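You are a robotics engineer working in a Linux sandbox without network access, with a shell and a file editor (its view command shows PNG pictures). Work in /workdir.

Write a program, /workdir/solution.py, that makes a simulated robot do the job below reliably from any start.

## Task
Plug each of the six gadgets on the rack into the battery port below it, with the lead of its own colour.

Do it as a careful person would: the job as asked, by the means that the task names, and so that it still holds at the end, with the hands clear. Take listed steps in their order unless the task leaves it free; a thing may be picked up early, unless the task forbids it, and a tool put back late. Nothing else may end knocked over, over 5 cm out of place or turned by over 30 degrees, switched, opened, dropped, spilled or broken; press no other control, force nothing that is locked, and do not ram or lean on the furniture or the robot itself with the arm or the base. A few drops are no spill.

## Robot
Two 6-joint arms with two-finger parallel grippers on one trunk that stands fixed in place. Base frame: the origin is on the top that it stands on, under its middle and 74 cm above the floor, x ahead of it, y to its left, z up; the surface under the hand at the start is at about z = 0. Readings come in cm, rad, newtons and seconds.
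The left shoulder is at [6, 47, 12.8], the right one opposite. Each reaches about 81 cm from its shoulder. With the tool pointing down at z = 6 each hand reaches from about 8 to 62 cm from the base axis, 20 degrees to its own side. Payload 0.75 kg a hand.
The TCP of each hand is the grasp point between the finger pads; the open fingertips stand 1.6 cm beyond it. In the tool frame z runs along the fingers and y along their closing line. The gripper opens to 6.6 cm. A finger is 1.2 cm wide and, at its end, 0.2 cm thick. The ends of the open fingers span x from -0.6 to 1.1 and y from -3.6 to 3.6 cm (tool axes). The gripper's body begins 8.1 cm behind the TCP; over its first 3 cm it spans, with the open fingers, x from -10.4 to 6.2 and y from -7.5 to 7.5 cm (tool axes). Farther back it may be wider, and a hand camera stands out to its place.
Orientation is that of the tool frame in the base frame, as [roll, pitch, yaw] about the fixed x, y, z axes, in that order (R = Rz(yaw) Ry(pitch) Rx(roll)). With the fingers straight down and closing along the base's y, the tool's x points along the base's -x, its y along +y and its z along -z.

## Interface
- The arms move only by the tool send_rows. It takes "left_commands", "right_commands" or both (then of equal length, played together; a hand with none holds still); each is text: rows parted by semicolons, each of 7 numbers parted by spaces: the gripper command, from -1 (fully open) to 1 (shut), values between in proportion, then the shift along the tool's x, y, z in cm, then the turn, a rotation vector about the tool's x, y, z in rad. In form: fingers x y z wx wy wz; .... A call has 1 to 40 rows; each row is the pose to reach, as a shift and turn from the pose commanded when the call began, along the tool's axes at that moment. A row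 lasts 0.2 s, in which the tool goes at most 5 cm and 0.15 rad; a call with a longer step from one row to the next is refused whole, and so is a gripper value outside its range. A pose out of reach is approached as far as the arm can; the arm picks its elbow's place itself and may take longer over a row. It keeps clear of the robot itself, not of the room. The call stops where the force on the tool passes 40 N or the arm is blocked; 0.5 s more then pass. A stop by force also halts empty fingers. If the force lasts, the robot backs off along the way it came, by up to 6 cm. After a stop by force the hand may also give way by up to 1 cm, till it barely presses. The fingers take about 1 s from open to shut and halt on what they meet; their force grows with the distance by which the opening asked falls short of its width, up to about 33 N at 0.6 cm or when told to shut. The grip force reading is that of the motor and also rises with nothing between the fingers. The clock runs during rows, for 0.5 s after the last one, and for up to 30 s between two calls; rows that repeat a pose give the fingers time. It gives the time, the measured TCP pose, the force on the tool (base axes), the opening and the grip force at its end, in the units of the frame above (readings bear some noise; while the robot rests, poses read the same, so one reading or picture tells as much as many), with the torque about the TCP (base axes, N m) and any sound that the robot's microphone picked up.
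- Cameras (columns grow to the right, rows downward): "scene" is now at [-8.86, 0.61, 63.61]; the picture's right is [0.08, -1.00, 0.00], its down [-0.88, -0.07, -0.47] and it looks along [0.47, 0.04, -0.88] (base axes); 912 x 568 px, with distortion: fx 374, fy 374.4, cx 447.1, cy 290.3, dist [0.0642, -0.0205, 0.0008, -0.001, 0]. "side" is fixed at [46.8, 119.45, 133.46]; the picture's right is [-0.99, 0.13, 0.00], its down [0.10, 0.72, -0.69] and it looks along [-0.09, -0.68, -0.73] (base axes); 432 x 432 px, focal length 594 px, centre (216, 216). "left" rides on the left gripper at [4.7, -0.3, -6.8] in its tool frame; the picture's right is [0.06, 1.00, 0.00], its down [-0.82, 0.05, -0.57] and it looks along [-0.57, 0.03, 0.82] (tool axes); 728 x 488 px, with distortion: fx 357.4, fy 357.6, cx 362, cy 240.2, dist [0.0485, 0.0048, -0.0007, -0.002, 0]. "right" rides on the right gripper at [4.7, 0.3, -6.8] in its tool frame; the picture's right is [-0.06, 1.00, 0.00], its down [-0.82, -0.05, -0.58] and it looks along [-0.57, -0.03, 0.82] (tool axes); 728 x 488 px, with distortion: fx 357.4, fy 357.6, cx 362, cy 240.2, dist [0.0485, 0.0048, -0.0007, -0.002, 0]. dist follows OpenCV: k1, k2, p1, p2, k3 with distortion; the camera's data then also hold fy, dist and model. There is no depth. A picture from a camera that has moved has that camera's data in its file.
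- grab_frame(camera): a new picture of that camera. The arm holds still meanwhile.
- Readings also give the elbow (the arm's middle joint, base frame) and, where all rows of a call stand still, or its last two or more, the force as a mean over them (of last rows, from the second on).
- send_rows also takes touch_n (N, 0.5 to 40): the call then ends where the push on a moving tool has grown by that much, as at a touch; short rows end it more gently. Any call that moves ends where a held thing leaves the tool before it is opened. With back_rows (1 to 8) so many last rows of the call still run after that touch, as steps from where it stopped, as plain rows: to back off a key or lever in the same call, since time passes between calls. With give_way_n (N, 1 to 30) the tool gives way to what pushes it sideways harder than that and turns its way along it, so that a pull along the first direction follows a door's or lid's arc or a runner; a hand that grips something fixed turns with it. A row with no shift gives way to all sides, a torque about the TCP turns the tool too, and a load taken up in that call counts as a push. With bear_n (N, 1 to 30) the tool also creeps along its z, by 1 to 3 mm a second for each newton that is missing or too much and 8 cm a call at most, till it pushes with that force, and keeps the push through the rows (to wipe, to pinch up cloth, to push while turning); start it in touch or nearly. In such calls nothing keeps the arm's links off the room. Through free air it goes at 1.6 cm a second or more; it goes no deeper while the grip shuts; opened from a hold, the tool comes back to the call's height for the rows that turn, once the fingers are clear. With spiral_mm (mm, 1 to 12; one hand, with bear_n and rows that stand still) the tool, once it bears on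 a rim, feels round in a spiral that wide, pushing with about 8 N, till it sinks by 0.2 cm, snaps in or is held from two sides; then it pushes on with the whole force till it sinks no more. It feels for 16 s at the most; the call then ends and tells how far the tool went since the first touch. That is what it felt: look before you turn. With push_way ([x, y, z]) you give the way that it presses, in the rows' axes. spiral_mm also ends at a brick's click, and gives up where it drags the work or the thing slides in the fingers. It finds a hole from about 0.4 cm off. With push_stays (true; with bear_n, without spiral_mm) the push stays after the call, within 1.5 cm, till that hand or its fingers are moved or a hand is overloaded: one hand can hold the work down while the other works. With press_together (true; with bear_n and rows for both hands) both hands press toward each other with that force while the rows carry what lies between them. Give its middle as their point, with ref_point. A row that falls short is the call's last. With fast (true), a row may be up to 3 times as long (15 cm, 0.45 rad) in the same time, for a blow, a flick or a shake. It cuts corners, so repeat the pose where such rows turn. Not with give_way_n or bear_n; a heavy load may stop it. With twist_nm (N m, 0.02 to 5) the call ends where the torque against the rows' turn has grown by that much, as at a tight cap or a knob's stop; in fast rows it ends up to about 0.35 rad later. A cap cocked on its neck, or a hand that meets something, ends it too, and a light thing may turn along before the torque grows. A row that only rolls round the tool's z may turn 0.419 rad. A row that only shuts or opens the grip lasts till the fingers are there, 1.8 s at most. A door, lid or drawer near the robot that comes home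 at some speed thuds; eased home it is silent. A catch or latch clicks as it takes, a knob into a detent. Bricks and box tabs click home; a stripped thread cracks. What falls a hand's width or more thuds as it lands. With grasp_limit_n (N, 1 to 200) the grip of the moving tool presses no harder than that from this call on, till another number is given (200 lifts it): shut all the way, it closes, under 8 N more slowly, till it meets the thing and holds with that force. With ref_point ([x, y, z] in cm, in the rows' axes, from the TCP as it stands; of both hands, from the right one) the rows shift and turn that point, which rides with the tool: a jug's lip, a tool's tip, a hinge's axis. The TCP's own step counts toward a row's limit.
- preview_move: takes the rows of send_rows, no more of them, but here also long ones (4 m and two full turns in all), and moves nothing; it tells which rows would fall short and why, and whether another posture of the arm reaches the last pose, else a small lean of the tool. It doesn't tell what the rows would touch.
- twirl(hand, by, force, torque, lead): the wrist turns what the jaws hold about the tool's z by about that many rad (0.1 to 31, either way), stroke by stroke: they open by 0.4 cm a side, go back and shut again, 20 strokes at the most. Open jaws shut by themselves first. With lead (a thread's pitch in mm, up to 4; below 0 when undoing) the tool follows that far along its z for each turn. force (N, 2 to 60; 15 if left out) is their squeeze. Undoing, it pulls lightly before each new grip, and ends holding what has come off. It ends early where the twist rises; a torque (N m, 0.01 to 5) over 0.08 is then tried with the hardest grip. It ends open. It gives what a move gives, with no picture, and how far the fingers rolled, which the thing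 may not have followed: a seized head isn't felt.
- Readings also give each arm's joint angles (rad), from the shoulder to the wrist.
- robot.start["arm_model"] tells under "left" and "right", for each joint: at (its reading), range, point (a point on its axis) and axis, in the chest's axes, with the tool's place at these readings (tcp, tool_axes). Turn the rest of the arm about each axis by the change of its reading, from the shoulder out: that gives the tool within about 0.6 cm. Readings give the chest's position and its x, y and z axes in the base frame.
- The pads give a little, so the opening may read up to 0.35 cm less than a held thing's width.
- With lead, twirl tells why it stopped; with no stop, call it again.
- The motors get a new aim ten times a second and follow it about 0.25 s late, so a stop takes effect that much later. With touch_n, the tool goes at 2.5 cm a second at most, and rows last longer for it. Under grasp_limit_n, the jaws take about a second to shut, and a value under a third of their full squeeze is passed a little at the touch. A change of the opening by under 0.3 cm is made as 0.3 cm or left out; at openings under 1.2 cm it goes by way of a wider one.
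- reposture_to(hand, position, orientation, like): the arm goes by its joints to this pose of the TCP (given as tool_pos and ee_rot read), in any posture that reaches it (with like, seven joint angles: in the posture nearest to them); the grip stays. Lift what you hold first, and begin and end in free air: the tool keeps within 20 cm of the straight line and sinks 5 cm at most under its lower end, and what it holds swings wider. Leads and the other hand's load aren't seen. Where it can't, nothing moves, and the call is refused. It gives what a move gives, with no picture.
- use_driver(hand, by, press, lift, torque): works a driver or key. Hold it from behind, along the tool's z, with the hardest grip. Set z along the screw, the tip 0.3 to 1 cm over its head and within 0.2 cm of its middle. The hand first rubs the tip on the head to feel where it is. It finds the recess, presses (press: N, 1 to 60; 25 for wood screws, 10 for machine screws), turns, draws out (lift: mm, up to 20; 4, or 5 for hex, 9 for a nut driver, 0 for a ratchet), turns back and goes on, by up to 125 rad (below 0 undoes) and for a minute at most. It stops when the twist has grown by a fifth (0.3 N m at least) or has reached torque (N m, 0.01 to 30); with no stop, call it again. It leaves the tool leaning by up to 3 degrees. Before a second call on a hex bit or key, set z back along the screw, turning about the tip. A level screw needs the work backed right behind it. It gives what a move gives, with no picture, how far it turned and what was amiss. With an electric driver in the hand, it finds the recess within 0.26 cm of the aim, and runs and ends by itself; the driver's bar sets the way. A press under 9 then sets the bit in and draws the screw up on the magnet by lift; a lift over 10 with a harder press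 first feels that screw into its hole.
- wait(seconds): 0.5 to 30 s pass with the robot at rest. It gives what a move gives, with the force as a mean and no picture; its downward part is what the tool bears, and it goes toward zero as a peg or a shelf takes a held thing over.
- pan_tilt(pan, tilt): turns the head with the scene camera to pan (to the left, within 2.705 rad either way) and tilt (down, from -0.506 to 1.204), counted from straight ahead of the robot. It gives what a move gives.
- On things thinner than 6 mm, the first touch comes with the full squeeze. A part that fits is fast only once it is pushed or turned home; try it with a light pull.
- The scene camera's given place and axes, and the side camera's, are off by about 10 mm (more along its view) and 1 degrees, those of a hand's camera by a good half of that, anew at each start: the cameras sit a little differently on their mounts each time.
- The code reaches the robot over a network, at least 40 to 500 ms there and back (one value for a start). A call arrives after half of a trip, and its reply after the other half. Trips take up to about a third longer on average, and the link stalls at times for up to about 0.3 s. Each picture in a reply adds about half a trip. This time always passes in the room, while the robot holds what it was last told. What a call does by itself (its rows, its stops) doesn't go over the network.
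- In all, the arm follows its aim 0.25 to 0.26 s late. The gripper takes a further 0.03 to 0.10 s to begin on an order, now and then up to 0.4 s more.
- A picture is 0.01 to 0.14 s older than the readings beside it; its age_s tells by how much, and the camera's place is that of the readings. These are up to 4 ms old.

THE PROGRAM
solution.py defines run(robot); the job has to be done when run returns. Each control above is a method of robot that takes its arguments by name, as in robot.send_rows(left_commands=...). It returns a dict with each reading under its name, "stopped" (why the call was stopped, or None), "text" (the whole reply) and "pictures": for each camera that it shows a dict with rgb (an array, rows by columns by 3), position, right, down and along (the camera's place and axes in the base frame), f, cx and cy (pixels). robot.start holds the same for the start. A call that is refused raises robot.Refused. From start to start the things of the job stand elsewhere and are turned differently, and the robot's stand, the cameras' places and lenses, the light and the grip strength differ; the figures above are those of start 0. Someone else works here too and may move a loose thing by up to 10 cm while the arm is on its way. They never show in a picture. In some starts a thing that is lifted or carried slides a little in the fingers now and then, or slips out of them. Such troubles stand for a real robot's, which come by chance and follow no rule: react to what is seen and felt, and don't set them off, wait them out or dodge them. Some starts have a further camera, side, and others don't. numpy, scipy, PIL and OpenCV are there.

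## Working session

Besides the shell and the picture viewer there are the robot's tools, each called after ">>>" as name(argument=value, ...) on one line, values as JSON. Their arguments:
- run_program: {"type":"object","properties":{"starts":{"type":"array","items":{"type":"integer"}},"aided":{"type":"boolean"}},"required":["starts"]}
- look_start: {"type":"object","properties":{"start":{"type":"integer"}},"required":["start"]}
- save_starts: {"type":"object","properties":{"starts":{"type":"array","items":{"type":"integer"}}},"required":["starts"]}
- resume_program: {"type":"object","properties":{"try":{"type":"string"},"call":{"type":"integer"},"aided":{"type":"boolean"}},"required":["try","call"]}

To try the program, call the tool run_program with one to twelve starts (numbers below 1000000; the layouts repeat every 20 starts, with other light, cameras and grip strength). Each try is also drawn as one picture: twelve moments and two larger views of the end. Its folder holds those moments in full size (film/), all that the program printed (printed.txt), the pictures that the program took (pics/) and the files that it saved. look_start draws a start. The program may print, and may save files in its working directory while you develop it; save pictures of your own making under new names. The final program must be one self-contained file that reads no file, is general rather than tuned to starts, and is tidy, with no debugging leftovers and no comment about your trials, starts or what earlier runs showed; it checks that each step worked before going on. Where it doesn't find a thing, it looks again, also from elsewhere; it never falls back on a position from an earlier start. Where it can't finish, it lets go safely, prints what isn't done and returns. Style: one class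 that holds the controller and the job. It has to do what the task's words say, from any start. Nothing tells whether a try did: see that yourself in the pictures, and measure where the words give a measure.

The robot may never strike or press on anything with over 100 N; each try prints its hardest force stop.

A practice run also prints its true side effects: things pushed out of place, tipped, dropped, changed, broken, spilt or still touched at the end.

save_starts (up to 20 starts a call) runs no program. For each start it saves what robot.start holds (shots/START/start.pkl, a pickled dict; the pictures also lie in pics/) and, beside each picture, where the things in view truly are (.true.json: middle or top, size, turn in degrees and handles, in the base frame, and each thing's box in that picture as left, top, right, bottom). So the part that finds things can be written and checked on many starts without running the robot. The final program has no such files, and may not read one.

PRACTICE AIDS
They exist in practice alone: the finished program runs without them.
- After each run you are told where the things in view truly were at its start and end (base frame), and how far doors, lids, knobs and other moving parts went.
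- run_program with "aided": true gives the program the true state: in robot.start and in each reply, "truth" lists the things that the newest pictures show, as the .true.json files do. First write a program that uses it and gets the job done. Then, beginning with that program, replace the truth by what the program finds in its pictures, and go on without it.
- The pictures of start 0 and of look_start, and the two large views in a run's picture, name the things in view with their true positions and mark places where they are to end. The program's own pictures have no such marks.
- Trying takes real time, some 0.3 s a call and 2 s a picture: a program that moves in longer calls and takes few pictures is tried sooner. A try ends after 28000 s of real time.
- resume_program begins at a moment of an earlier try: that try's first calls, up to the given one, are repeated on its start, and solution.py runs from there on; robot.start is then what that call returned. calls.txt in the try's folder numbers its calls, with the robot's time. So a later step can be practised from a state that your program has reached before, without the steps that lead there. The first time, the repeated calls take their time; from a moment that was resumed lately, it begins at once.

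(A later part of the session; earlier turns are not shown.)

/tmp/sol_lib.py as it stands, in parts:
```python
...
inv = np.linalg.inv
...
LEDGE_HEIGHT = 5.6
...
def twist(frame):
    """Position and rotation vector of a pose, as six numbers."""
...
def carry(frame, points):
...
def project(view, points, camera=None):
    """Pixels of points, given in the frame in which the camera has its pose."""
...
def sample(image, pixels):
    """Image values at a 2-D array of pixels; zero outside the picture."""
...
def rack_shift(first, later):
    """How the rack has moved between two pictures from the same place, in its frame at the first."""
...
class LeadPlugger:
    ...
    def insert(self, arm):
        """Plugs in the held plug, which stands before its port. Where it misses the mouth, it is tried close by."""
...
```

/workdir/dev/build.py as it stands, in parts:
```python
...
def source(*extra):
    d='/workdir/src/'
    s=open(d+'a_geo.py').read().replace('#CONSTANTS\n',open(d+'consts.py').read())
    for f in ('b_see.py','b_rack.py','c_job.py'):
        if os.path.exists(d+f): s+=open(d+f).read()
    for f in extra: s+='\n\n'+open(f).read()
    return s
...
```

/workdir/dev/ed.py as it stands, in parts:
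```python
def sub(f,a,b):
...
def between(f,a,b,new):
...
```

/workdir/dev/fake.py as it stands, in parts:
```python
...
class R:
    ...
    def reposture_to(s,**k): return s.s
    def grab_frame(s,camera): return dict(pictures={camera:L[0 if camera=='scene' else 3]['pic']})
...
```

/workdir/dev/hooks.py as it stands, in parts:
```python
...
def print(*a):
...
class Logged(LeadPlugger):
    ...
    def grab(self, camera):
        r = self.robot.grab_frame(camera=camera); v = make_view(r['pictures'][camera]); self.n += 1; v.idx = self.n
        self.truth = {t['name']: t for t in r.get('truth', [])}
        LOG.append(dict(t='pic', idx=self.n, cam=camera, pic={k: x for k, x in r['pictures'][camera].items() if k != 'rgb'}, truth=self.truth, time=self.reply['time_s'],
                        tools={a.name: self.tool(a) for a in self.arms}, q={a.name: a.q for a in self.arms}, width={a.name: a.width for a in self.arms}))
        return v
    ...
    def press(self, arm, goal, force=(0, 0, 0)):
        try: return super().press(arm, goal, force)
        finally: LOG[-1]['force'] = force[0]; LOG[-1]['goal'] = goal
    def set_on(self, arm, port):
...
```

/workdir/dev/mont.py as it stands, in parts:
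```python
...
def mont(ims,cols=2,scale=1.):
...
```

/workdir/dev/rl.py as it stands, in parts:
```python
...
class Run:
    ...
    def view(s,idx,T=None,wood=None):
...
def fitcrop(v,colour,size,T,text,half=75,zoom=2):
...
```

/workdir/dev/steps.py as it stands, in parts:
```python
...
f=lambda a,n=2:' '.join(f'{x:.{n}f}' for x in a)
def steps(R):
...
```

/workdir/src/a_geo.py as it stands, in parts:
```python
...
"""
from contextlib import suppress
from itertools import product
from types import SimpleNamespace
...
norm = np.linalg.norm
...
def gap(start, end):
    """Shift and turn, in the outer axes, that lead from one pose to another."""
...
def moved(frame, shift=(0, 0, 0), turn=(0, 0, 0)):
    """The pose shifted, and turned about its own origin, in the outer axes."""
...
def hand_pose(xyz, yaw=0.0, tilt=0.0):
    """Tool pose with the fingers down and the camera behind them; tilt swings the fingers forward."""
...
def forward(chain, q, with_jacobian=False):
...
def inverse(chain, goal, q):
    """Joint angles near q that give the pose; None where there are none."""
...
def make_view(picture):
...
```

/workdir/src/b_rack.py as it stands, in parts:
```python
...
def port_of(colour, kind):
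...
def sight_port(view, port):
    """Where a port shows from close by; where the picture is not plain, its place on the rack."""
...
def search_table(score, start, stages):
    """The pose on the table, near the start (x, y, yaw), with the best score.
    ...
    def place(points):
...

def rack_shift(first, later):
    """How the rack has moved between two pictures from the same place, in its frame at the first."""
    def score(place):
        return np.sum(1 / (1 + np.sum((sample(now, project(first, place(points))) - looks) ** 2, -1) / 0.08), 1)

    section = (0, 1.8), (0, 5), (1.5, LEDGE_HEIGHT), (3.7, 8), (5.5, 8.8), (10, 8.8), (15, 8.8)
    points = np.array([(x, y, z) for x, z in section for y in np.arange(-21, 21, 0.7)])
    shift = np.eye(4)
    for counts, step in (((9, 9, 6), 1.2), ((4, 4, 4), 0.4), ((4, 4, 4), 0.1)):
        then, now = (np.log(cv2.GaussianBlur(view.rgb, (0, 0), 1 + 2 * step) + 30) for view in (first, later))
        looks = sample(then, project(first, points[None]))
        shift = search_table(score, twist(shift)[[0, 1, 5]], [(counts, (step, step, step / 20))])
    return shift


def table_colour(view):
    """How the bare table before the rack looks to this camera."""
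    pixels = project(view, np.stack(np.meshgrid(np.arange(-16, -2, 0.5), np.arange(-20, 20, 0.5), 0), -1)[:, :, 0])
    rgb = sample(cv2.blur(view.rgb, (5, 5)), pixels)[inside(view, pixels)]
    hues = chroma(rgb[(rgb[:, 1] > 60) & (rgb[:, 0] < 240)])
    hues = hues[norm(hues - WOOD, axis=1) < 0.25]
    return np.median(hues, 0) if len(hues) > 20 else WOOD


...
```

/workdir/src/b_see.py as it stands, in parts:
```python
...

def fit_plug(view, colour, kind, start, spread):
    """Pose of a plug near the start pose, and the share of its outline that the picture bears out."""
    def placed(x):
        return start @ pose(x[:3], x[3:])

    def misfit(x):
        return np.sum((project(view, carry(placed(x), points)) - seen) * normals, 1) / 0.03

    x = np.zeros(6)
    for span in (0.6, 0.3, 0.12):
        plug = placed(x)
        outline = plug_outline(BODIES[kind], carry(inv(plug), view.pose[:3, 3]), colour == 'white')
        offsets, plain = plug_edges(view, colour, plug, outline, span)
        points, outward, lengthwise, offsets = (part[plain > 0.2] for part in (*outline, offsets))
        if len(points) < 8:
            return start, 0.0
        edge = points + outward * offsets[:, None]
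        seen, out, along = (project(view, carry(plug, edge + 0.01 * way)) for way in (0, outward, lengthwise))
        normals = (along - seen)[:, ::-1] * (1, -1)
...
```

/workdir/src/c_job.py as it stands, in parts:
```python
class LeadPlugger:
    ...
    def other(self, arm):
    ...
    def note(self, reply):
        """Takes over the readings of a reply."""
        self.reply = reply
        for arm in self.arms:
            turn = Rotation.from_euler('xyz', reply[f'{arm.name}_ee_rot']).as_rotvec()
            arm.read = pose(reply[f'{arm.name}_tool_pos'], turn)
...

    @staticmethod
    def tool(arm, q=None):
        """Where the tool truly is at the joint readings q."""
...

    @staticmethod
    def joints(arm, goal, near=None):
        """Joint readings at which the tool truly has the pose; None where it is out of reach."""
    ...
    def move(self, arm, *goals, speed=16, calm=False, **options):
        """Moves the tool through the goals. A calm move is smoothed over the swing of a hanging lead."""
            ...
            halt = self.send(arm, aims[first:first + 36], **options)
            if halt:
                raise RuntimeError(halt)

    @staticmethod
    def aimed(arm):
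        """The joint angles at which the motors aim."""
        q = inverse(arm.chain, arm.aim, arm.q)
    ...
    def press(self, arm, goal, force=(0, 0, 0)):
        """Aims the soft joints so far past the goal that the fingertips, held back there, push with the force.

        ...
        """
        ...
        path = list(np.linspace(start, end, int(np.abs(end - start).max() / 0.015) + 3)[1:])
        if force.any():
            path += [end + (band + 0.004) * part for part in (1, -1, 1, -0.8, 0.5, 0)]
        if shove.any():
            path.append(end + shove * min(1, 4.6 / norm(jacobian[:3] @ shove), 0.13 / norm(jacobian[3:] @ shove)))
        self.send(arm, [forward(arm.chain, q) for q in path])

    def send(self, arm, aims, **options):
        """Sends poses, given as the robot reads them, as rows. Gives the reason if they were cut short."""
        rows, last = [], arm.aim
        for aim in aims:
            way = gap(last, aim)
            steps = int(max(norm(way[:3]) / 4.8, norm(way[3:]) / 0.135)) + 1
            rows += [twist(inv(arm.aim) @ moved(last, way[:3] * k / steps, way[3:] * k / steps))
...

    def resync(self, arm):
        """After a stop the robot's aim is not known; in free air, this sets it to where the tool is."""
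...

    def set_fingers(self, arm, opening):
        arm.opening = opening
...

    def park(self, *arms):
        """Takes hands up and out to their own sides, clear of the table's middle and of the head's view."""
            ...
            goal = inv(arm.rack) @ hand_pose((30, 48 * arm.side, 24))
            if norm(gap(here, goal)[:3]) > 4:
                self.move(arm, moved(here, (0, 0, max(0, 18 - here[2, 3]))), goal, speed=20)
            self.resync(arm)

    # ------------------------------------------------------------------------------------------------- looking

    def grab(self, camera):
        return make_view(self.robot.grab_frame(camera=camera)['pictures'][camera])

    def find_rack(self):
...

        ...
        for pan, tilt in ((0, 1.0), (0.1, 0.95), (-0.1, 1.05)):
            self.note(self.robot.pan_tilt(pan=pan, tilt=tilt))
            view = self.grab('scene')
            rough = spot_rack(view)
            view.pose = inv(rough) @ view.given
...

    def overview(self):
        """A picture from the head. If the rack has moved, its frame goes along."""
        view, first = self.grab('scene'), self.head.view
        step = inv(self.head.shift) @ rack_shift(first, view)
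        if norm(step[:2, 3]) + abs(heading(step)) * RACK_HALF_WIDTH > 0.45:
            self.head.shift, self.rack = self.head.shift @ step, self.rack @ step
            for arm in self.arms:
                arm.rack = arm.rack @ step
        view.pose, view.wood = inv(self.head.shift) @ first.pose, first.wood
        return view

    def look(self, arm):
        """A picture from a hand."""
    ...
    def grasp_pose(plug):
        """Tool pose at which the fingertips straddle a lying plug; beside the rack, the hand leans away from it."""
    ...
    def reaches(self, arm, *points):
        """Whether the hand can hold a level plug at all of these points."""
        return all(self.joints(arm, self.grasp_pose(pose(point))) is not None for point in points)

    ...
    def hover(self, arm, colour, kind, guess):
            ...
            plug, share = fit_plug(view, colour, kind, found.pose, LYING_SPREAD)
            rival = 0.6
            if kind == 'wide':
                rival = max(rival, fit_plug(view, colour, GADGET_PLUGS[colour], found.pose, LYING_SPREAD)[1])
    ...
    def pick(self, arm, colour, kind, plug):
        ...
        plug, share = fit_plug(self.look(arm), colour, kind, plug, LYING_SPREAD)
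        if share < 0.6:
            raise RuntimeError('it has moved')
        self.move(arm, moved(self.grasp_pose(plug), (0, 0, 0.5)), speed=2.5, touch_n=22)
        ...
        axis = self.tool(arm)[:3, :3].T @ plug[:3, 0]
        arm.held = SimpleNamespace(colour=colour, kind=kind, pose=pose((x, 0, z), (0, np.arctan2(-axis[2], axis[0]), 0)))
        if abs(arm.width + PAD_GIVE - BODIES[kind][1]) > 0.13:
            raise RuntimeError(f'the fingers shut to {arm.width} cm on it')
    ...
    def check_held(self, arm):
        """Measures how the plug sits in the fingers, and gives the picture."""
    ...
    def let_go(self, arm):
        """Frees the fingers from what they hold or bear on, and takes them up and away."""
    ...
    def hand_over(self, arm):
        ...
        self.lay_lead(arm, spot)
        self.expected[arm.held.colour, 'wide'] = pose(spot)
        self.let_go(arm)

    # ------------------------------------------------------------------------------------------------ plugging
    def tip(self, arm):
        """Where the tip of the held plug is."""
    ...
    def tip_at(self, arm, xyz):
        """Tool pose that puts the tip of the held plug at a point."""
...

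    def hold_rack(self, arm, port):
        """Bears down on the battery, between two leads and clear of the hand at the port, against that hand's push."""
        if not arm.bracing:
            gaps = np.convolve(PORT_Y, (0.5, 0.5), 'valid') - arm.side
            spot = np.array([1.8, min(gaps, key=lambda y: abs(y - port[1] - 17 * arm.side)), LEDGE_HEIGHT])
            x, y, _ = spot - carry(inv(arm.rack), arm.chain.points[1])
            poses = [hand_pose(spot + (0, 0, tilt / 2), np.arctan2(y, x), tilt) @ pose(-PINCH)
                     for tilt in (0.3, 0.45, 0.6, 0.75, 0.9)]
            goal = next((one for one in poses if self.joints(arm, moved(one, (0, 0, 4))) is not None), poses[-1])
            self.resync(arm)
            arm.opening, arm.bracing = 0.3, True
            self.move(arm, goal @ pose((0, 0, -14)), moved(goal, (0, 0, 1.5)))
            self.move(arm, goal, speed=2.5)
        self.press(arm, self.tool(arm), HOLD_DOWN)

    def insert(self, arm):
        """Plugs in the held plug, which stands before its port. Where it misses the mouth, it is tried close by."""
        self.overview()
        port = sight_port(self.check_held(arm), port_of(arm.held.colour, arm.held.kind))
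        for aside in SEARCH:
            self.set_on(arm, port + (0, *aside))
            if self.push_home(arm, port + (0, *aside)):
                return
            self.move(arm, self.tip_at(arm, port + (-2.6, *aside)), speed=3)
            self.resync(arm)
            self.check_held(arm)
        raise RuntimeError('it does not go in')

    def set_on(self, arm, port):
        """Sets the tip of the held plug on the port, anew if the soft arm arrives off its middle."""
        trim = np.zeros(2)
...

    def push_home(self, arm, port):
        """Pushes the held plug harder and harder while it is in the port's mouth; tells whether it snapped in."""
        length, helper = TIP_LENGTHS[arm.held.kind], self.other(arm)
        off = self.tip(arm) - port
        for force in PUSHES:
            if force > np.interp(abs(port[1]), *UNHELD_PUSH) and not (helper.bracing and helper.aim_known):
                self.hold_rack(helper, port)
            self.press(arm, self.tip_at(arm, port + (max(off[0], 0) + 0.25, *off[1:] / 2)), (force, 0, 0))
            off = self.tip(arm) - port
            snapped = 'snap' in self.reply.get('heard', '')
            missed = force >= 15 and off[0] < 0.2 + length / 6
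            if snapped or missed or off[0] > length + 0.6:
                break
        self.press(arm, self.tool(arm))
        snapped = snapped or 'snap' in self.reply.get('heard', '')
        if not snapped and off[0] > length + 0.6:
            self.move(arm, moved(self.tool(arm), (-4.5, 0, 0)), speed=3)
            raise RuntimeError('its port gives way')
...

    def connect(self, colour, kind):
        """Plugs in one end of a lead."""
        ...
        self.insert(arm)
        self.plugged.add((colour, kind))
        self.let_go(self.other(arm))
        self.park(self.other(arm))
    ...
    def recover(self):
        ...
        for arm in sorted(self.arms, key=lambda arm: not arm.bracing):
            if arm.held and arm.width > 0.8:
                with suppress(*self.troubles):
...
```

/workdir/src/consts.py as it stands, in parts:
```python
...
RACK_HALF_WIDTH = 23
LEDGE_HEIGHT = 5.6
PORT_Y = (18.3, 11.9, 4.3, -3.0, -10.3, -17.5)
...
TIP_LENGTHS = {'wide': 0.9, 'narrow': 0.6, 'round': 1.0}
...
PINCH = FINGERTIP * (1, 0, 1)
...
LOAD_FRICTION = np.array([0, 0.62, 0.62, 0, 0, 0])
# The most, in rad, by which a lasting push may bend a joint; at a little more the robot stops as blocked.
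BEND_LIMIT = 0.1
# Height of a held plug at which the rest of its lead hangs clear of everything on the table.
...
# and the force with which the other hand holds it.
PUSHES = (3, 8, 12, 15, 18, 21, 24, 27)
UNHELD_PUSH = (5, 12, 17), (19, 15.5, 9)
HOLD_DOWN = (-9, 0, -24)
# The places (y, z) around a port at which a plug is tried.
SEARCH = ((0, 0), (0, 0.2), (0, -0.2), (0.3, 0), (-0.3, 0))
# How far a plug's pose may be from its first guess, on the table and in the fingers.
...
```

View /tmp/b.png

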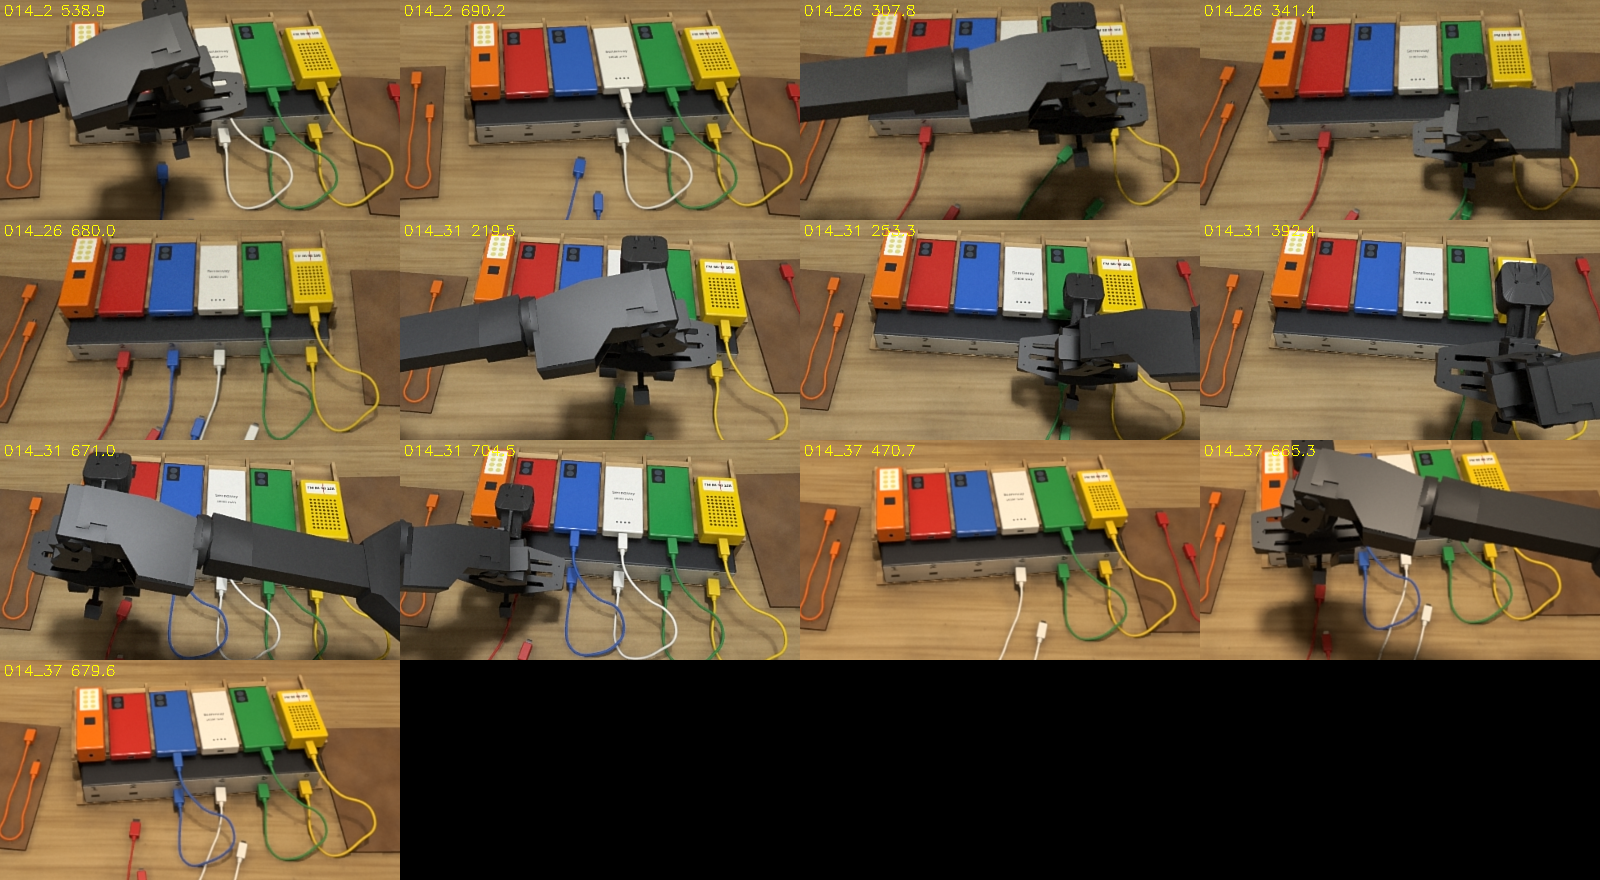

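```bash
cd /workdir && cat > /tmp/b.py <<'E'
import sys; sys.path.insert(0,'/workdir/dev')
from steps import *
def share(first,later,shift):
    section = (0, 1.8), (0, 5), (1.5, LEDGE_HEIGHT), (3.7, 8), (5.5, 8.8), (10, 8.8), (15, 8.8)
    points = np.array([(x, y, z) for x, z in section for y in np.arange(-21, 21, 0.7)])
    then, now = (np.log(cv2.GaussianBlur(view.rgb, (0, 0), 1.2) + 30) for view in (first, later))
    looks = sample(then, project(first, points[None]))
    return np.mean(1 / (1 + np.sum((sample(now, project(first, carry(shift,points)[None])) - looks) ** 2, -1) / 0.08))
for d in sorted(glob.glob('/workdir/runs/014*'))[:5:2]:
    R=Run(d); O=[l for l in R.L if l['t']=='over']; first=R.view(1,O[0]['pose'],O[0]['wood']); print(R.name)
    for l in O[::1]:
        v=R.view(l['idx']); S=rack_shift(first,v)
        print(f"{R.P[l['idx']]['time']:.0f}:",f(twist(S)[[0,1,5]]*(1,1,23),1),f"s{share(first,v,S):.2f}/{share(first,v,np.eye(4)):.2f}",end=' | ')
    print()
ims=[]
for n,i in (('014_start39',78),('014_start39',20),('014_start39',94),('013_start37',133),('014_start21',20),('013_start37',80)):
    R=Run(n); v=R.view(i); l=max([l for l in R.fits if l['views'][0][0]==i and l['size'][1]==1.7],key=lambda l:l['share']); p=[m for m in R.fits if m['views'][0][0]>i and m['by']=='pick'][0]
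    print(twist(l['pose']),twist(p['pose']))
    ims.append(fitcrop(v,l['colour'],l['size'],l['pose'],f"{l['share']:.2f}",50,4))
cv2.imwrite('/tmp/b.png',mont(ims,3))
E
python3 /tmp/b.py
```

```text
014_2
57: 0.1 0.0 0.0 s0.91/0.89 | 57: 0.1 0.0 0.0 s0.91/0.89 | 88: 0.1 0.0 0.0 s0.81/0.79 | 128: 0.1 0.0 0.0 s0.83/0.82 | 143: 0.1 0.0 0.0 s0.78/0.77 | 183: 0.1 0.0 0.0 s0.88/0.86 | 220: 0.1 -0.1 0.1 s0.44/0.43 | 255: 0.1 0.0 0.0 s0.71/0.69 | 342: 0.1 0.0 0.0 s0.71/0.70 | 357: 0.2 -0.1 0.1 s0.64/0.63 | 404: 0.1 0.0 0.0 s0.84/0.82 | 436: 0.2 -0.1 0.1 s0.61/0.59 | 463: 0.1 0.0 0.0 s0.55/0.54 | 478: 0.1 0.0 0.0 s0.51/0.50 | 502: 0.1 0.0 0.0 s0.81/0.80 | 539: 0.3 0.1 -0.2 s0.40/0.39 | 573: 0.2 0.0 0.0 s0.57/0.54 | 690: 0.2 -0.1 0.1 s0.80/0.78 | 721: 0.2 0.0 0.0 s0.60/0.58 | 839: 0.2 -0.1 0.1 s0.80/0.77 | 870: 0.2 0.0 0.0 s0.61/0.59 | 994: 0.2 -0.1 0.1 s0.80/0.77 | 1030: 0.2 0.1 -0.1 s0.30/0.29 | 1063: 0.2 -0.1 0.1 s0.62/0.59 | 
014_26
53: 0.1 0.0 0.0 s0.91/0.90 | 53: 0.1 0.0 0.0 s0.91/0.90 | 93: 0.2 0.0 0.1 s0.47/0.46 | 125: 0.1 0.0 0.0 s0.76/0.75 | 153: 0.1 0.0 0.0 s0.89/0.88 | 183: 0.1 0.0 0.0 s0.78/0.76 | 218: 0.1 0.0 0.0 s0.76/0.75 | 231: 0.1 0.0 0.0 s0.74/0.72 | 272: 0.1 0.0 0.0 s0.86/0.85 | 308: -0.9 0.2 -0.2 s0.32/0.30 | 341: 0.1 0.0 0.0 s0.73/0.71 | 385: 0.1 0.0 0.0 s0.61/0.60 | 399: 0.1 0.0 0.0 s0.59/0.57 | 422: 0.1 0.0 0.0 s0.83/0.81 | 457: 0.1 0.0 0.0 s0.48/0.48 | 490: 0.2 0.0 0.0 s0.53/0.52 | 508: 0.2 0.0 0.0 s0.42/0.41 | 516: 0.1 0.0 0.0 s0.82/0.80 | 528: 0.1 0.0 0.0 s0.82/0.80 | 540: 0.1 0.0 0.0 s0.82/0.80 | 572: 0.2 0.0 0.0 s0.56/0.55 | 680: -0.3 0.4 -0.2 s0.77/0.64 | 694: -0.3 0.3 -0.1 s0.77/0.65 | 705: -0.3 0.3 -0.1 s0.48/0.42 | 719: -0.3 0.3 -0.1 s0.55/0.47 | 738: -0.3 0.4 -0.2 s0.76/0.64 | 768: -0.3 0.4 -0.2 s0.69/0.59 | 804: -0.3 0.4 -0.2 s0.70/0.59 | 817: -0.3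 0.4 -0.2 s0.66/0.56 | 
014_37
54: 0.1 0.0 0.0 s0.93/0.92 | 54: 0.1 0.0 0.0 s0.93/0.92 | 86: 0.1 0.0 0.0 s0.83/0.82 | 125: 0.1 0.0 0.0 s0.83/0.82 | 140: 0.1 0.0 0.0 s0.80/0.78 | 183: 0.1 0.0 0.0 s0.89/0.88 | 219: 0.1 0.0 0.0 s0.42/0.42 | 253: 0.1 0.0 0.0 s0.71/0.70 | 295: 0.1 0.0 0.0 s0.73/0.72 | 309: 0.1 0.0 0.0 s0.65/0.64 | 369: 0.1 0.0 0.0 s0.86/0.85 | 400: 0.2 -0.1 0.1 s0.62/0.60 | 471: -1.6 -1.3 0.9 s0.83/0.47 | 485: -1.6 -1.3 0.9 s0.83/0.47 | 499: -1.6 -1.3 0.9 s0.83/0.47 | 535: -1.5 -1.3 0.9 s0.37/0.27 | 569: -1.6 -1.3 0.9 s0.56/0.41 | 592: -1.6 -1.3 0.9 s0.43/0.30 | 606: -1.6 -1.3 0.9 s0.42/0.29 | 630: -1.6 -1.3 0.9 s0.80/0.47 | 665: -5.2 -3.9 4.5 s0.26/0.24 | 680: -1.6 -1.3 0.9 s0.80/0.47 | 709: -1.5 -1.2 0.8 s0.63/0.44 | 753: -1.6 -1.3 0.9 s0.52/0.35 | 768: -1.6 -1.3 0.9 s0.51/0.34 | 789: -1.6 -1.3 0.9 s0.77/0.47 | 820: -1.6 -1.3 0.9 s0.67/0.45 | 859: -1.6 -1.3 0.9 s0.63/0.40 | 873: -1.6 -1.3 0.9 s0.60/0.39 | 
[ 14.88 -34.95   1.41   0.    -0.01  -0.07] [ 14.81 -34.95   1.18  -0.01   0.01  -0.07]
[ 15.25 -28.86   1.42   0.     0.    -0.07] [ 15.25 -28.88   1.18  -0.01   0.02  -0.08]
[17.32 30.5   1.24 -0.05 -0.   -0.05] [17.32 30.43  1.11 -0.07  0.02 -0.04]
[12.78 32.35  1.29  0.01 -0.   -0.07] [12.75 32.32  1.12  0.01  0.02 -0.06]
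[  7.93 -33.3    1.37  -0.    -0.01   0.05] [  7.94 -33.26   1.21  -0.01   0.01   0.04]
[ 14.34 -36.21   1.3    0.03   0.     0.04] [ 14.15 -36.29   1.28   0.01   0.02   0.04]
```

View /tmp/b.png

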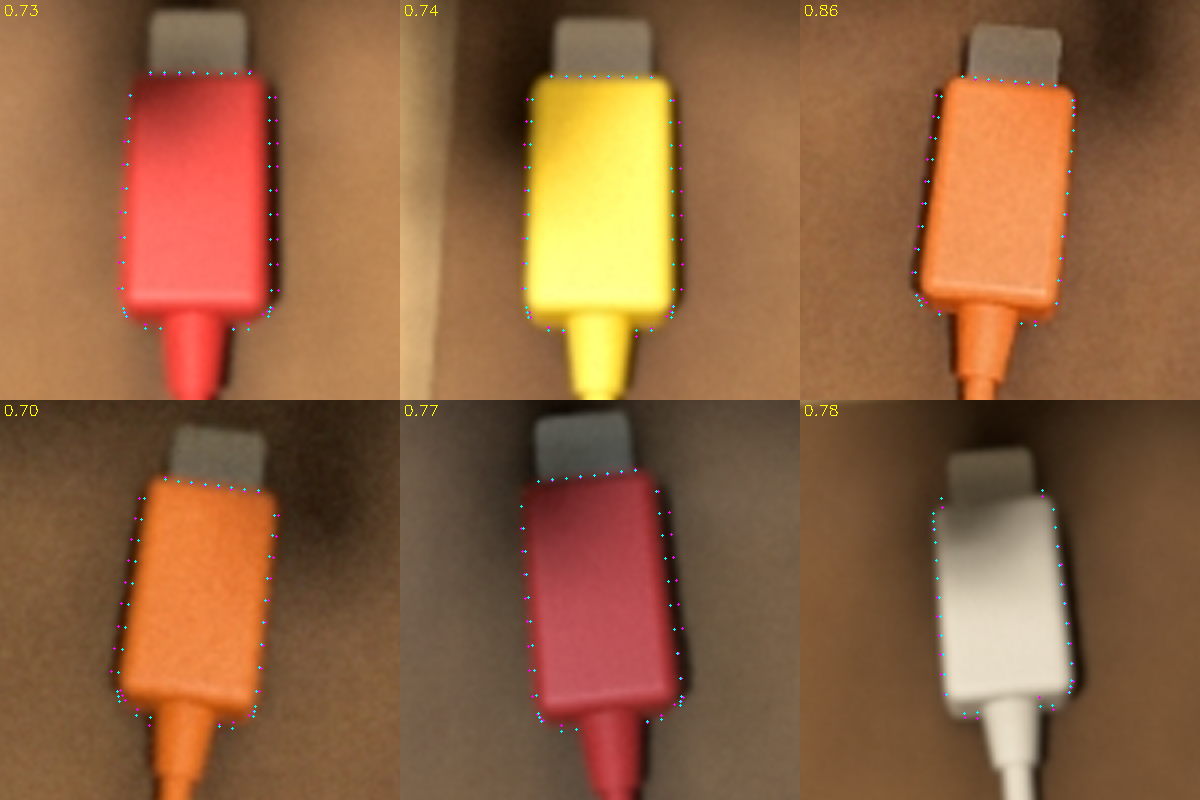

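```bash
cd /workdir && cat > dev/slide.py <<'E'
from steps import *
for pat in sys.argv[1:]:
  for d in sorted(glob.glob('/workdir/runs/'+pat)):
    R=Run(d)
    for s in steps(R):
        for i,l in enumerate(s['L']):
            if l['t']=='fit' and l['by']=='check_held':
                e=twist(inv(l['start'])@l['pose']); prev=[m for m in s['L'][:i] if m['t']=='send'][-1]
                if abs(e[0])>.25 or abs(e[2])>.2 or abs(e[4])>.08 or l['share']<.7: print(R.name,s['colour'],s['kind'],prev['by'],l['views'][0][0],f(e),'%.2f'%l['share'])
    print(R.name,set(l['reply']['heard'] for l in R.L if l['t']=='send' and l['reply'].get('heard')))
E
python3 dev/slide.py '014*'; python3 dev/steps.py 014_start31 | grep "blu n"; python3 dev/calls.py 014_start26 295 320
```

```text
014_2 blue wide pick 68 0.04 -0.01 0.02 0.00 0.08 0.00 0.93
014_2 blue wide pick 79 -0.01 -0.01 0.12 0.00 0.12 -0.00 0.95
014_2 blue wide pick 90 0.10 -0.00 -0.01 0.00 0.14 0.01 0.94
014_2 red wide pick 105 -0.02 0.04 0.04 0.00 0.10 0.01 0.96
014_2 {'snap', 'pop'}
014_21 {'snap'}
014_26 red wide pick 26 -0.07 -0.00 0.15 -0.00 0.09 -0.00 0.94
014_26 blue wide insert 79 0.03 0.00 -0.07 -0.00 0.12 -0.01 0.94
014_26 {'snap'}
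014_31 green wide insert 41 -0.00 0.02 -0.07 0.00 0.11 0.02 0.91
014_31 green wide insert 42 0.08 -0.01 -0.08 0.00 0.10 0.01 0.87
014_31 blue narrow pick 72 0.26 -0.09 0.05 0.00 0.25 0.01 0.64
014_31 blue narrow connect 74 -0.37 0.10 0.38 0.00 0.15 -0.00 0.83
014_31 red wide pick 82 0.01 0.01 0.07 0.00 0.10 -0.00 0.98
014_31 {'snap', 'pop'}
014_37 white wide insert 55 -0.02 -0.01 -0.15 0.00 0.12 0.01 0.86
014_37 red wide pick 85 0.05 0.02 0.04 0.00 0.09 0.00 0.97
014_37 {'snap'}
014_39 green wide pick 40 -0.07 -0.00 0.13 0.00 0.10 -0.00 0.93
014_39 red wide pick 84 -0.04 -0.00 0.13 -0.00 0.10 0.00 0.93
014_39 {'snap'}
585 blu n pick -12.6 -3.5 z0.48 a-0.43 s0.70 h0.6 h0.8 | r snap 18 0.67 0.00 -0.20
296.7 l lay_lead  -6.05 -12.57 43.23 | err -0.03 -0.06 -0.08 | F 1 -6 6 w 1.6   
304.5 l lay_lead  -6.09 -9.88 2.15 | err -0.07 0.13 -0.06 | F -2 8 1 w 1.6   
305.6 l let_go  -6.07 -9.97 2.16  | F -1 5 0 w 2.78   
307.8 l let_go  -8.83 -9.87 15.58 | err -0.05 0.10 -0.16 | F 0 -0 -5 w 2.78   
   pic 45 scene
   rack 27.961 7.709 0.026
312.2 l park  4.95 39.37 23.96 | err -0.24 -0.04 -0.13 | F -4 -1 -4 w 2.78   
316.3 r hover  -7.63 -9.82 12.72 | err -0.13 0.18 0.07 | F 1 1 3 w 6.59   
   pic 46 right
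   fit hover (1.7, 1.2) -3.31 -10.24 0.41 0.00 0.01 -0.74 share 0.97
   fit hover (1.4, 1.2) -3.62 -10.23 0.94 -0.03 0.01 -0.77 share 0.63
   fit hover (1.7, 1.2) -12.55 -14.26 0.48 -0.02 0.01 -0.74 share 0.62
   fit hover (1.4, 1.2) -12.45 -14.15 0.47 -0.01 0.01 -0.75 share 0.83
   fit hover (1.7, 1.2) -7.33 -7.85 0.60 0.00 -0.00 2.50 share 0.28
   fit hover (1.4, 1.2) -7.42 -7.60 0.60 0.00 -0.00 2.51 share 0.31
   fit hover (1.7, 1.2) -11.52 -4.70 0.60 0.00 -0.00 2.58 share 0.25
   fit hover (1.4, 1.2) -11.43 -4.59 0.60 0.00 -0.00 2.56 share 0.27
319.5 r pick  -3.60 -9.77 4.00 | err 0.04 0.16 0.10 | F 0 1 2 w 2.98   
   pic 47 right
   fit pick (1.7, 1.2) -3.37 -10.24 0.51 0.02 0.01 -0.71 share 0.98
```

```bash
cd /workdir && python3 dev/calls.py 014_start31 584 603; cat > /tmp/b.py <<'E'
import sys; sys.path.insert(0,'/workdir/dev')
from steps import *
R=Run('014_start31'); ims=[]
for l in R.fits:
    i=l['views'][0][0]
    if i in (70,71,72,74) and l['share']>.55:
        v=R.view(i); ims.append(fitcrop(v,l['colour'],l['size'],l['pose'],f"{i} {l['share']:.2f}",110,1.8))
R=Run('014_start26')
ims.append(R.view(45).rgb[170:566,250:646,::-1].astype(np.uint8))
ims.append(cv2.resize(R.view(46).rgb[::-1,::-1,::-1].astype(np.uint8),None,fx=.54,fy=.54))
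cv2.imwrite('/tmp/b.png',mont(ims,3))
E
python3 /tmp/b.py
```

```text
585.4 l let_go  -3.59 4.33 16.84 | err 0.07 -0.09 1.08 | F 0 -1 -4 w 2.78   
STEP blue narrow
   pic 69 scene
   rack 25.739 -6.755 -0.090
589.5 l park  0.69 54.14 23.95 | err 0.12 -0.21 -0.01 | F -3 -1 -3 w 2.78   
594.6 r hover  -14.50 1.31 12.67 | err -0.31 0.01 0.02 | F 1 0 3 w 6.59   
   pic 70 right
   fit hover (1.4, 1.2) -12.53 0.79 0.55 -0.03 0.01 -0.44 share 0.86
   fit hover (1.4, 1.2) -15.95 1.99 0.60 0.00 -0.00 2.66 share 0.28
   fit hover (1.4, 1.2) -2.84 5.39 0.61 0.00 -0.01 3.04 share 0.35
   fit hover (1.4, 1.2) -17.67 11.14 0.60 0.00 -0.00 2.53 share 0.30
597.4 r pick  -13.08 0.92 4.15 | err -0.13 -0.07 0.11 | F -0 1 3 w 2.69   
   pic 71 right
   fit pick (1.4, 1.2) -12.61 0.83 0.48 -0.02 0.02 -0.43 share 0.70
599.2 r pick  -12.47 0.94 2.42 | err 0.20 0.09 -0.09 | F -0 1 3 w 2.69   
600.4 r pick  -12.69 0.82 1.96 | err -0.02 -0.04 -0.05 | F 0 1 4 w 2.69   
601.6 r pick  -12.70 0.82 1.96  | F 0 -1 3 w 1.28   
603.0 r pick  -13.40 1.09 4.74 | err -0.16 0.03 -0.16 | F -0 1 -4 w 1.28   
   pic 72 right
   fit check_held (1.4, 1.2) -13.14 0.87 3.30 0.05 0.26 -0.41 share 0.64
```

View /tmp/b.png

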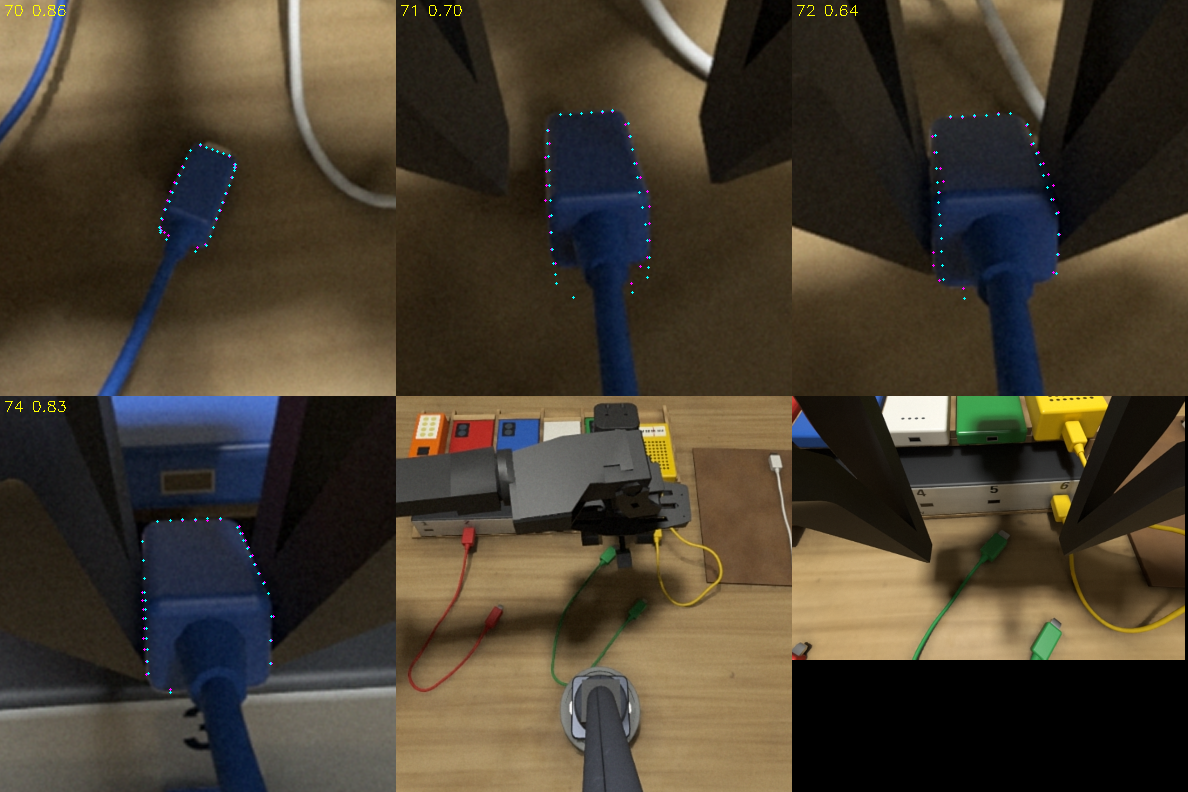

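```bash
cd /workdir && python3 - <<'E'
import sys; sys.path.insert(0,'dev')
from ed import *
J='c_job.py'
# --- constants
sub('consts.py','''# The most, in rad, by which a lasting push may bend a joint; at a little more the robot stops as blocked.
BEND_LIMIT = 0.1''','''# The most, in rad, by which a lasting push may bend a joint; at a little more the robot drops its aim.
BEND_LIMIT = 0.085''')
sub('consts.py','PUSHES = (3, 8, 12, 15, 18, 21, 24, 27)','PUSHES = (3, 8, 12, 15, 18, 21, 24, 27, 30)')
sub('consts.py','HOLD_DOWN = (-9, 0, -24)','HOLD_DOWN = np.array([-8, 0, -24])')
sub('consts.py','SEARCH = ((0, 0), (0, 0.2), (0, -0.2), (0.3, 0), (-0.3, 0))','SEARCH = np.array([(0, 0), (0, -0.2), (0, 0.2), (0.28, 0), (-0.28, 0)]) - (0, 0.06)')
sub('consts.py','LEDGE_HEIGHT = 5.6','LEDGE_HEIGHT = 5.8')
# --- rack shift with margin
between('b_rack.py','def rack_shift','def table_colour','''def rack_shift(first, later, known):
    """How the rack has moved between two pictures from the same place, in its frame at the first.

    The known shift is kept unless another one fits plainly better.
    """
    def score(place):
        return np.mean(1 / (1 + np.sum((sample(now, project(first, place(points))) - looks) ** 2, -1) / 0.08), 1)

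    section = (0, 1.8), (0, 5), (1.5, LEDGE_HEIGHT), (3.7, 8), (5.5, 8.8), (10, 8.8), (15, 8.8)
    points = np.array([(x, y, z) for x, z in section for y in np.arange(-21, 21, 0.7)])
    shift = known
    for counts, step in (((9, 9, 6), 1.2), ((4, 4, 4), 0.4), ((4, 4, 4), 0.1)):
        then, now = (np.log(cv2.GaussianBlur(view.rgb, (0, 0), 1 + 2 * step) + 30) for view in (first, later))
        looks = sample(then, project(first, points[None]))
        shift = search_table(score, twist(shift)[[0, 1, 5]], [(counts, (step, step, step / 20))])
    new, old = score(lambda points: np.array([carry(shift, points), carry(known, points)]))
    return shift if new > max(0.45, old + 0.04) else known


''')
between(J,'    def overview','    def look','''    def overview(self):
        """A picture from the head. If the rack has moved, its frame goes along."""
        view, first = self.grab('scene'), self.head.view
        step = inv(self.head.shift) @ rack_shift(first, view, self.head.shift)
        self.head.shift, self.rack = self.head.shift @ step, self.rack @ step
        for arm in self.arms:
            arm.rack = arm.rack @ step
        view.pose, view.wood = inv(self.head.shift) @ first.pose, first.wood
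        return view

''')
sub(J,'''            self.note(self.robot.pan_tilt(pan=pan, tilt=tilt))
''','''            self.robot.pan_tilt(pan=pan, tilt=tilt)
            self.note(self.robot.wait(seconds=1.5))
''')
# --- refit
between('b_see.py','def fit_plug','    def placed','''def fit_outline(view, colour, kind, start, spread):
    """Pose of a plug within the spread of the start pose, and the share of its outline that the picture bears out."""
''')
s=open('src/b_see.py').read()+'''

def fit_plug(view, colour, kind, start, spread):
    """Like fit_outline, but goes on from each result for as long as that fits plainly better."""
    best = fit_outline(view, colour, kind, start, spread)
    while 0.4 < best[1] < 0.9:
        again = fit_outline(view, colour, kind, best[0], spread)
        if again[1] < best[1] + 0.015:
            break
        best = again
    return best
'''
open('src/b_see.py','w').write(s)
# --- sounds
sub(J,'''        self.reply = reply
        for arm in self.arms:''','''        self.reply = reply
        self.listen(reply)
        for arm in self.arms:''')
sub(J,'''    @staticmethod
    def tool(arm, q=None):''','''    def listen(self, reply):
        """Follows, by ear, whether the held plug sits in its port."""
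        for arm, sound in product(self.arms, re.findall('snap|pop', reply.get('heard') or '')):
            if arm.held and arm.held.at_port:
                (self.plugged.add if sound == 'snap' else self.plugged.discard)(arm.held.end)

    @staticmethod
    def tool(arm, q=None):''')
sub('a_geo.py','from contextlib import suppress\n','import re\nfrom contextlib import suppress\n')
sub(J,'''        return make_view(self.robot.grab_frame(camera=camera)['pictures'][camera])''','''        reply = self.robot.grab_frame(camera=camera)
        self.listen(reply)
        return make_view(reply['pictures'][camera])''')
sub(J,'''        arm.held = SimpleNamespace(colour=colour, kind=kind, pose=pose((x, 0, z), (0, np.arctan2(-axis[2], axis[0]), 0)))
''','''        arm.held = SimpleNamespace(end=(colour, kind), colour=colour, kind=kind, at_port=False,
                                   pose=pose((x, 0, z), (0, np.arctan2(-axis[2], axis[0]), 0)))
''')
# --- press
between(J,'''        if force.any():
            path +=''','''        rows, last = [], arm.aim''','''        if force.any():
            path += [end + (band + 0.004) * part for part in (1, -1, 1, -0.8, 0.5, 0)]
        if shove.any():
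            path += [end + shove + (band + 0.004) * part for part in (0, 1, -1, 0.5, 0)] + [end]
        self.send(arm, [forward(arm.chain, q) for q in path], fast=bool(shove.any()))

    def send(self, arm, aims, **options):
        """Sends poses, given as the robot reads them, as rows. Gives the reason if they were cut short."""
''')
sub(J,"steps = int(max(norm(way[:3]) / 4.8, norm(way[3:]) / 0.135)) + 1","steps = int(max(norm(way[:3]) / 4.8, norm(way[3:]) / 0.135) / (3 if options.get('fast') else 1)) + 1")
# --- arrival check
sub(J,'''            if halt:
                raise RuntimeError(halt)
''','''            if halt:
                raise RuntimeError(halt)
        if norm(gap(self.tool(arm), self.tool(arm, path[-1]))[:3]) > 3:
            arm.aim_known = False
            raise RuntimeError(f'the {arm.name} hand has not arrived')
''')
between(J,'    def resync','    def set_fingers','''    def resync(self, arm, aim=None):
        """After a stop the robot's aim is not known; in free air, this sets it anew, by default to where the tool is."""
        if not arm.aim_known:
            aim = arm.read if aim is None else aim
            angles = Rotation.from_matrix(aim[:3, :3]).as_euler('xyz')
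            like = np.array(self.reply[f'{arm.name}_joint angles'], float)
            like[arm.chain.joints] = inverse(arm.chain, aim, arm.q)
            self.note(self.robot.reposture_to(hand=arm.name, position=aim[:3, 3].tolist(), orientation=angles.tolist(),
                                              like=like.tolist()))
            arm.aim, arm.aim_known = aim, True

''')
between(J,'''            if norm(gap(here, goal)[:3]) > 4:''','''    # ------------------------------------------------------------------------------------------------- looking''','''            if norm(gap(here, goal)[:3]) > 4:
                try:
                    self.move(arm, moved(here, (0, 0, max(0, 18 - here[2, 3]))), goal, speed=20)
                except RuntimeError:
                    arm.aim_known = False
            self.resync(arm, arm.rack @ goal)

''')
# --- keep-out
sub(J,'''        return all(self.joints(arm, self.grasp_pose(pose(point))) is not None for point in points)''','''        return all(norm((carry(arm.rack, point) - arm.chain.points[0])[:2]) > 15
                   and self.joints(arm, self.grasp_pose(pose(point))) is not None for point in points)''')
sub(J,'''        self.expected[arm.held.colour, 'wide'] = pose(spot)
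        self.let_go(arm)
''','''        self.expected[arm.held.end] = pose(spot)
        self.let_go(arm)
        self.park(arm)
''')
sub(J,'rival = 0.6\n','rival = 0.55\n')
sub(J,'''        if share < 0.6:
            raise RuntimeError('it has moved')''','''        if share < 0.55:
            raise RuntimeError('it has moved')''')
# --- bracing
between(J,'    def hold_rack','    def insert','''    def hold_rack(self, arm, port):
        """Bears down on the battery, between two leads and clear of the hand at the port, against that hand's push."""
        gaps = np.convolve(PORT_Y, (0.5, 0.5), 'valid') - arm.side
        spot = np.array([2, min(gaps, key=lambda y: abs(y - port[1] - 17 * arm.side)), LEDGE_HEIGHT - 0.2])
        x, y, _ = spot - carry(inv(arm.rack), arm.chain.points[1])
        poses = [hand_pose(spot + (0, 0, tilt / 2), np.arctan2(y, x), tilt) @ pose(-PINCH)
                 for tilt in (0.3, 0.45, 0.6, 0.75, 0.9)]
        goal = next((one for one in poses if self.joints(arm, moved(one, (0, 0, 4))) is not None), poses[-1])
        if not arm.bracing:
            self.resync(arm)
        via = moved(self.tool(arm), (0, 0, 2)) if arm.bracing else goal @ pose((0, 0, -14))
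        arm.opening, arm.bracing = 0.3, True
        self.move(arm, via, moved(goal, (0, 0, 2)))
        self.resync(arm)
        self.move(arm, goal, speed=2.5)
        for force in (HOLD_DOWN * (0, 0, 1), HOLD_DOWN):
            self.press(arm, self.tool(arm), force)

''')
between(J,'    def insert','    def set_on','''    def insert(self, arm):
        """Plugs in the held plug, which stands before its port. Where it misses the mouth, it is tried close by."""
        arm.held.at_port = True
        for aside in SEARCH:
            self.overview()
            port = sight_port(self.check_held(arm), port_of(*arm.held.end)) + (0, *aside)
            self.set_on(arm, port)
            self.push_home(arm, port)
            if arm.held.end in self.plugged:
                return
            self.move(arm, self.tip_at(arm, port - (2.6, 0, 0)), speed=3)
            self.resync(arm)
        raise RuntimeError('it does not go in')

''')
between(J,'    def push_home','    def connect','''    def push_home(self, arm, port):
        """Pushes the held plug harder and harder, till it snaps in, proves to be off the mouth or the rack gives way."""
        length, helper = TIP_LENGTHS[arm.held.kind], self.other(arm)
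        off, depths = self.tip(arm) - port, []
        for force in PUSHES:
            if force > np.interp(abs(port[1]), *UNHELD_PUSH) and not (helper.bracing and helper.aim_known):
                self.hold_rack(helper, port)
            if arm.held.end not in self.plugged:
                self.press(arm, self.tip_at(arm, port + (max(off[0], 0) + 0.25, *off[1:] / 2)), (force, 0, 0))
            off = self.tip(arm) - port
            depths.append(off[0])
            missed = force >= 15 and off[0] < min(0.2 + length / 6, depths[0] + 0.07)
            if arm.held.end in self.plugged or missed or off[0] > length + 0.6:
                break
        self.press(arm, self.tool(arm))

''')
sub(J,'''        self.plugged.add((colour, kind))
''','')
sub(J,"if arm.held and arm.width > 0.8:","if arm.held and arm.width > 0.8 and arm.held.end not in self.plugged:")
sub('/workdir/dev/hooks.py',"r = self.robot.grab_frame(camera=camera); v","r = self.robot.grab_frame(camera=camera); self.listen(r); v")
sub('/workdir/dev/hooks.py',"truth=self.truth, time","truth=self.truth, keys=list(r), heard=r.get('heard'), time")
sub('/workdir/dev/hooks.py',"LOG[-1]['force'] = force[0];","LOG[-1]['force'] = force[0] or min(force[2], 0) / 100;")
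E
python3 dev/build.py dev/hooks.py dev/full.py && echo ok
```

```text
ok
```

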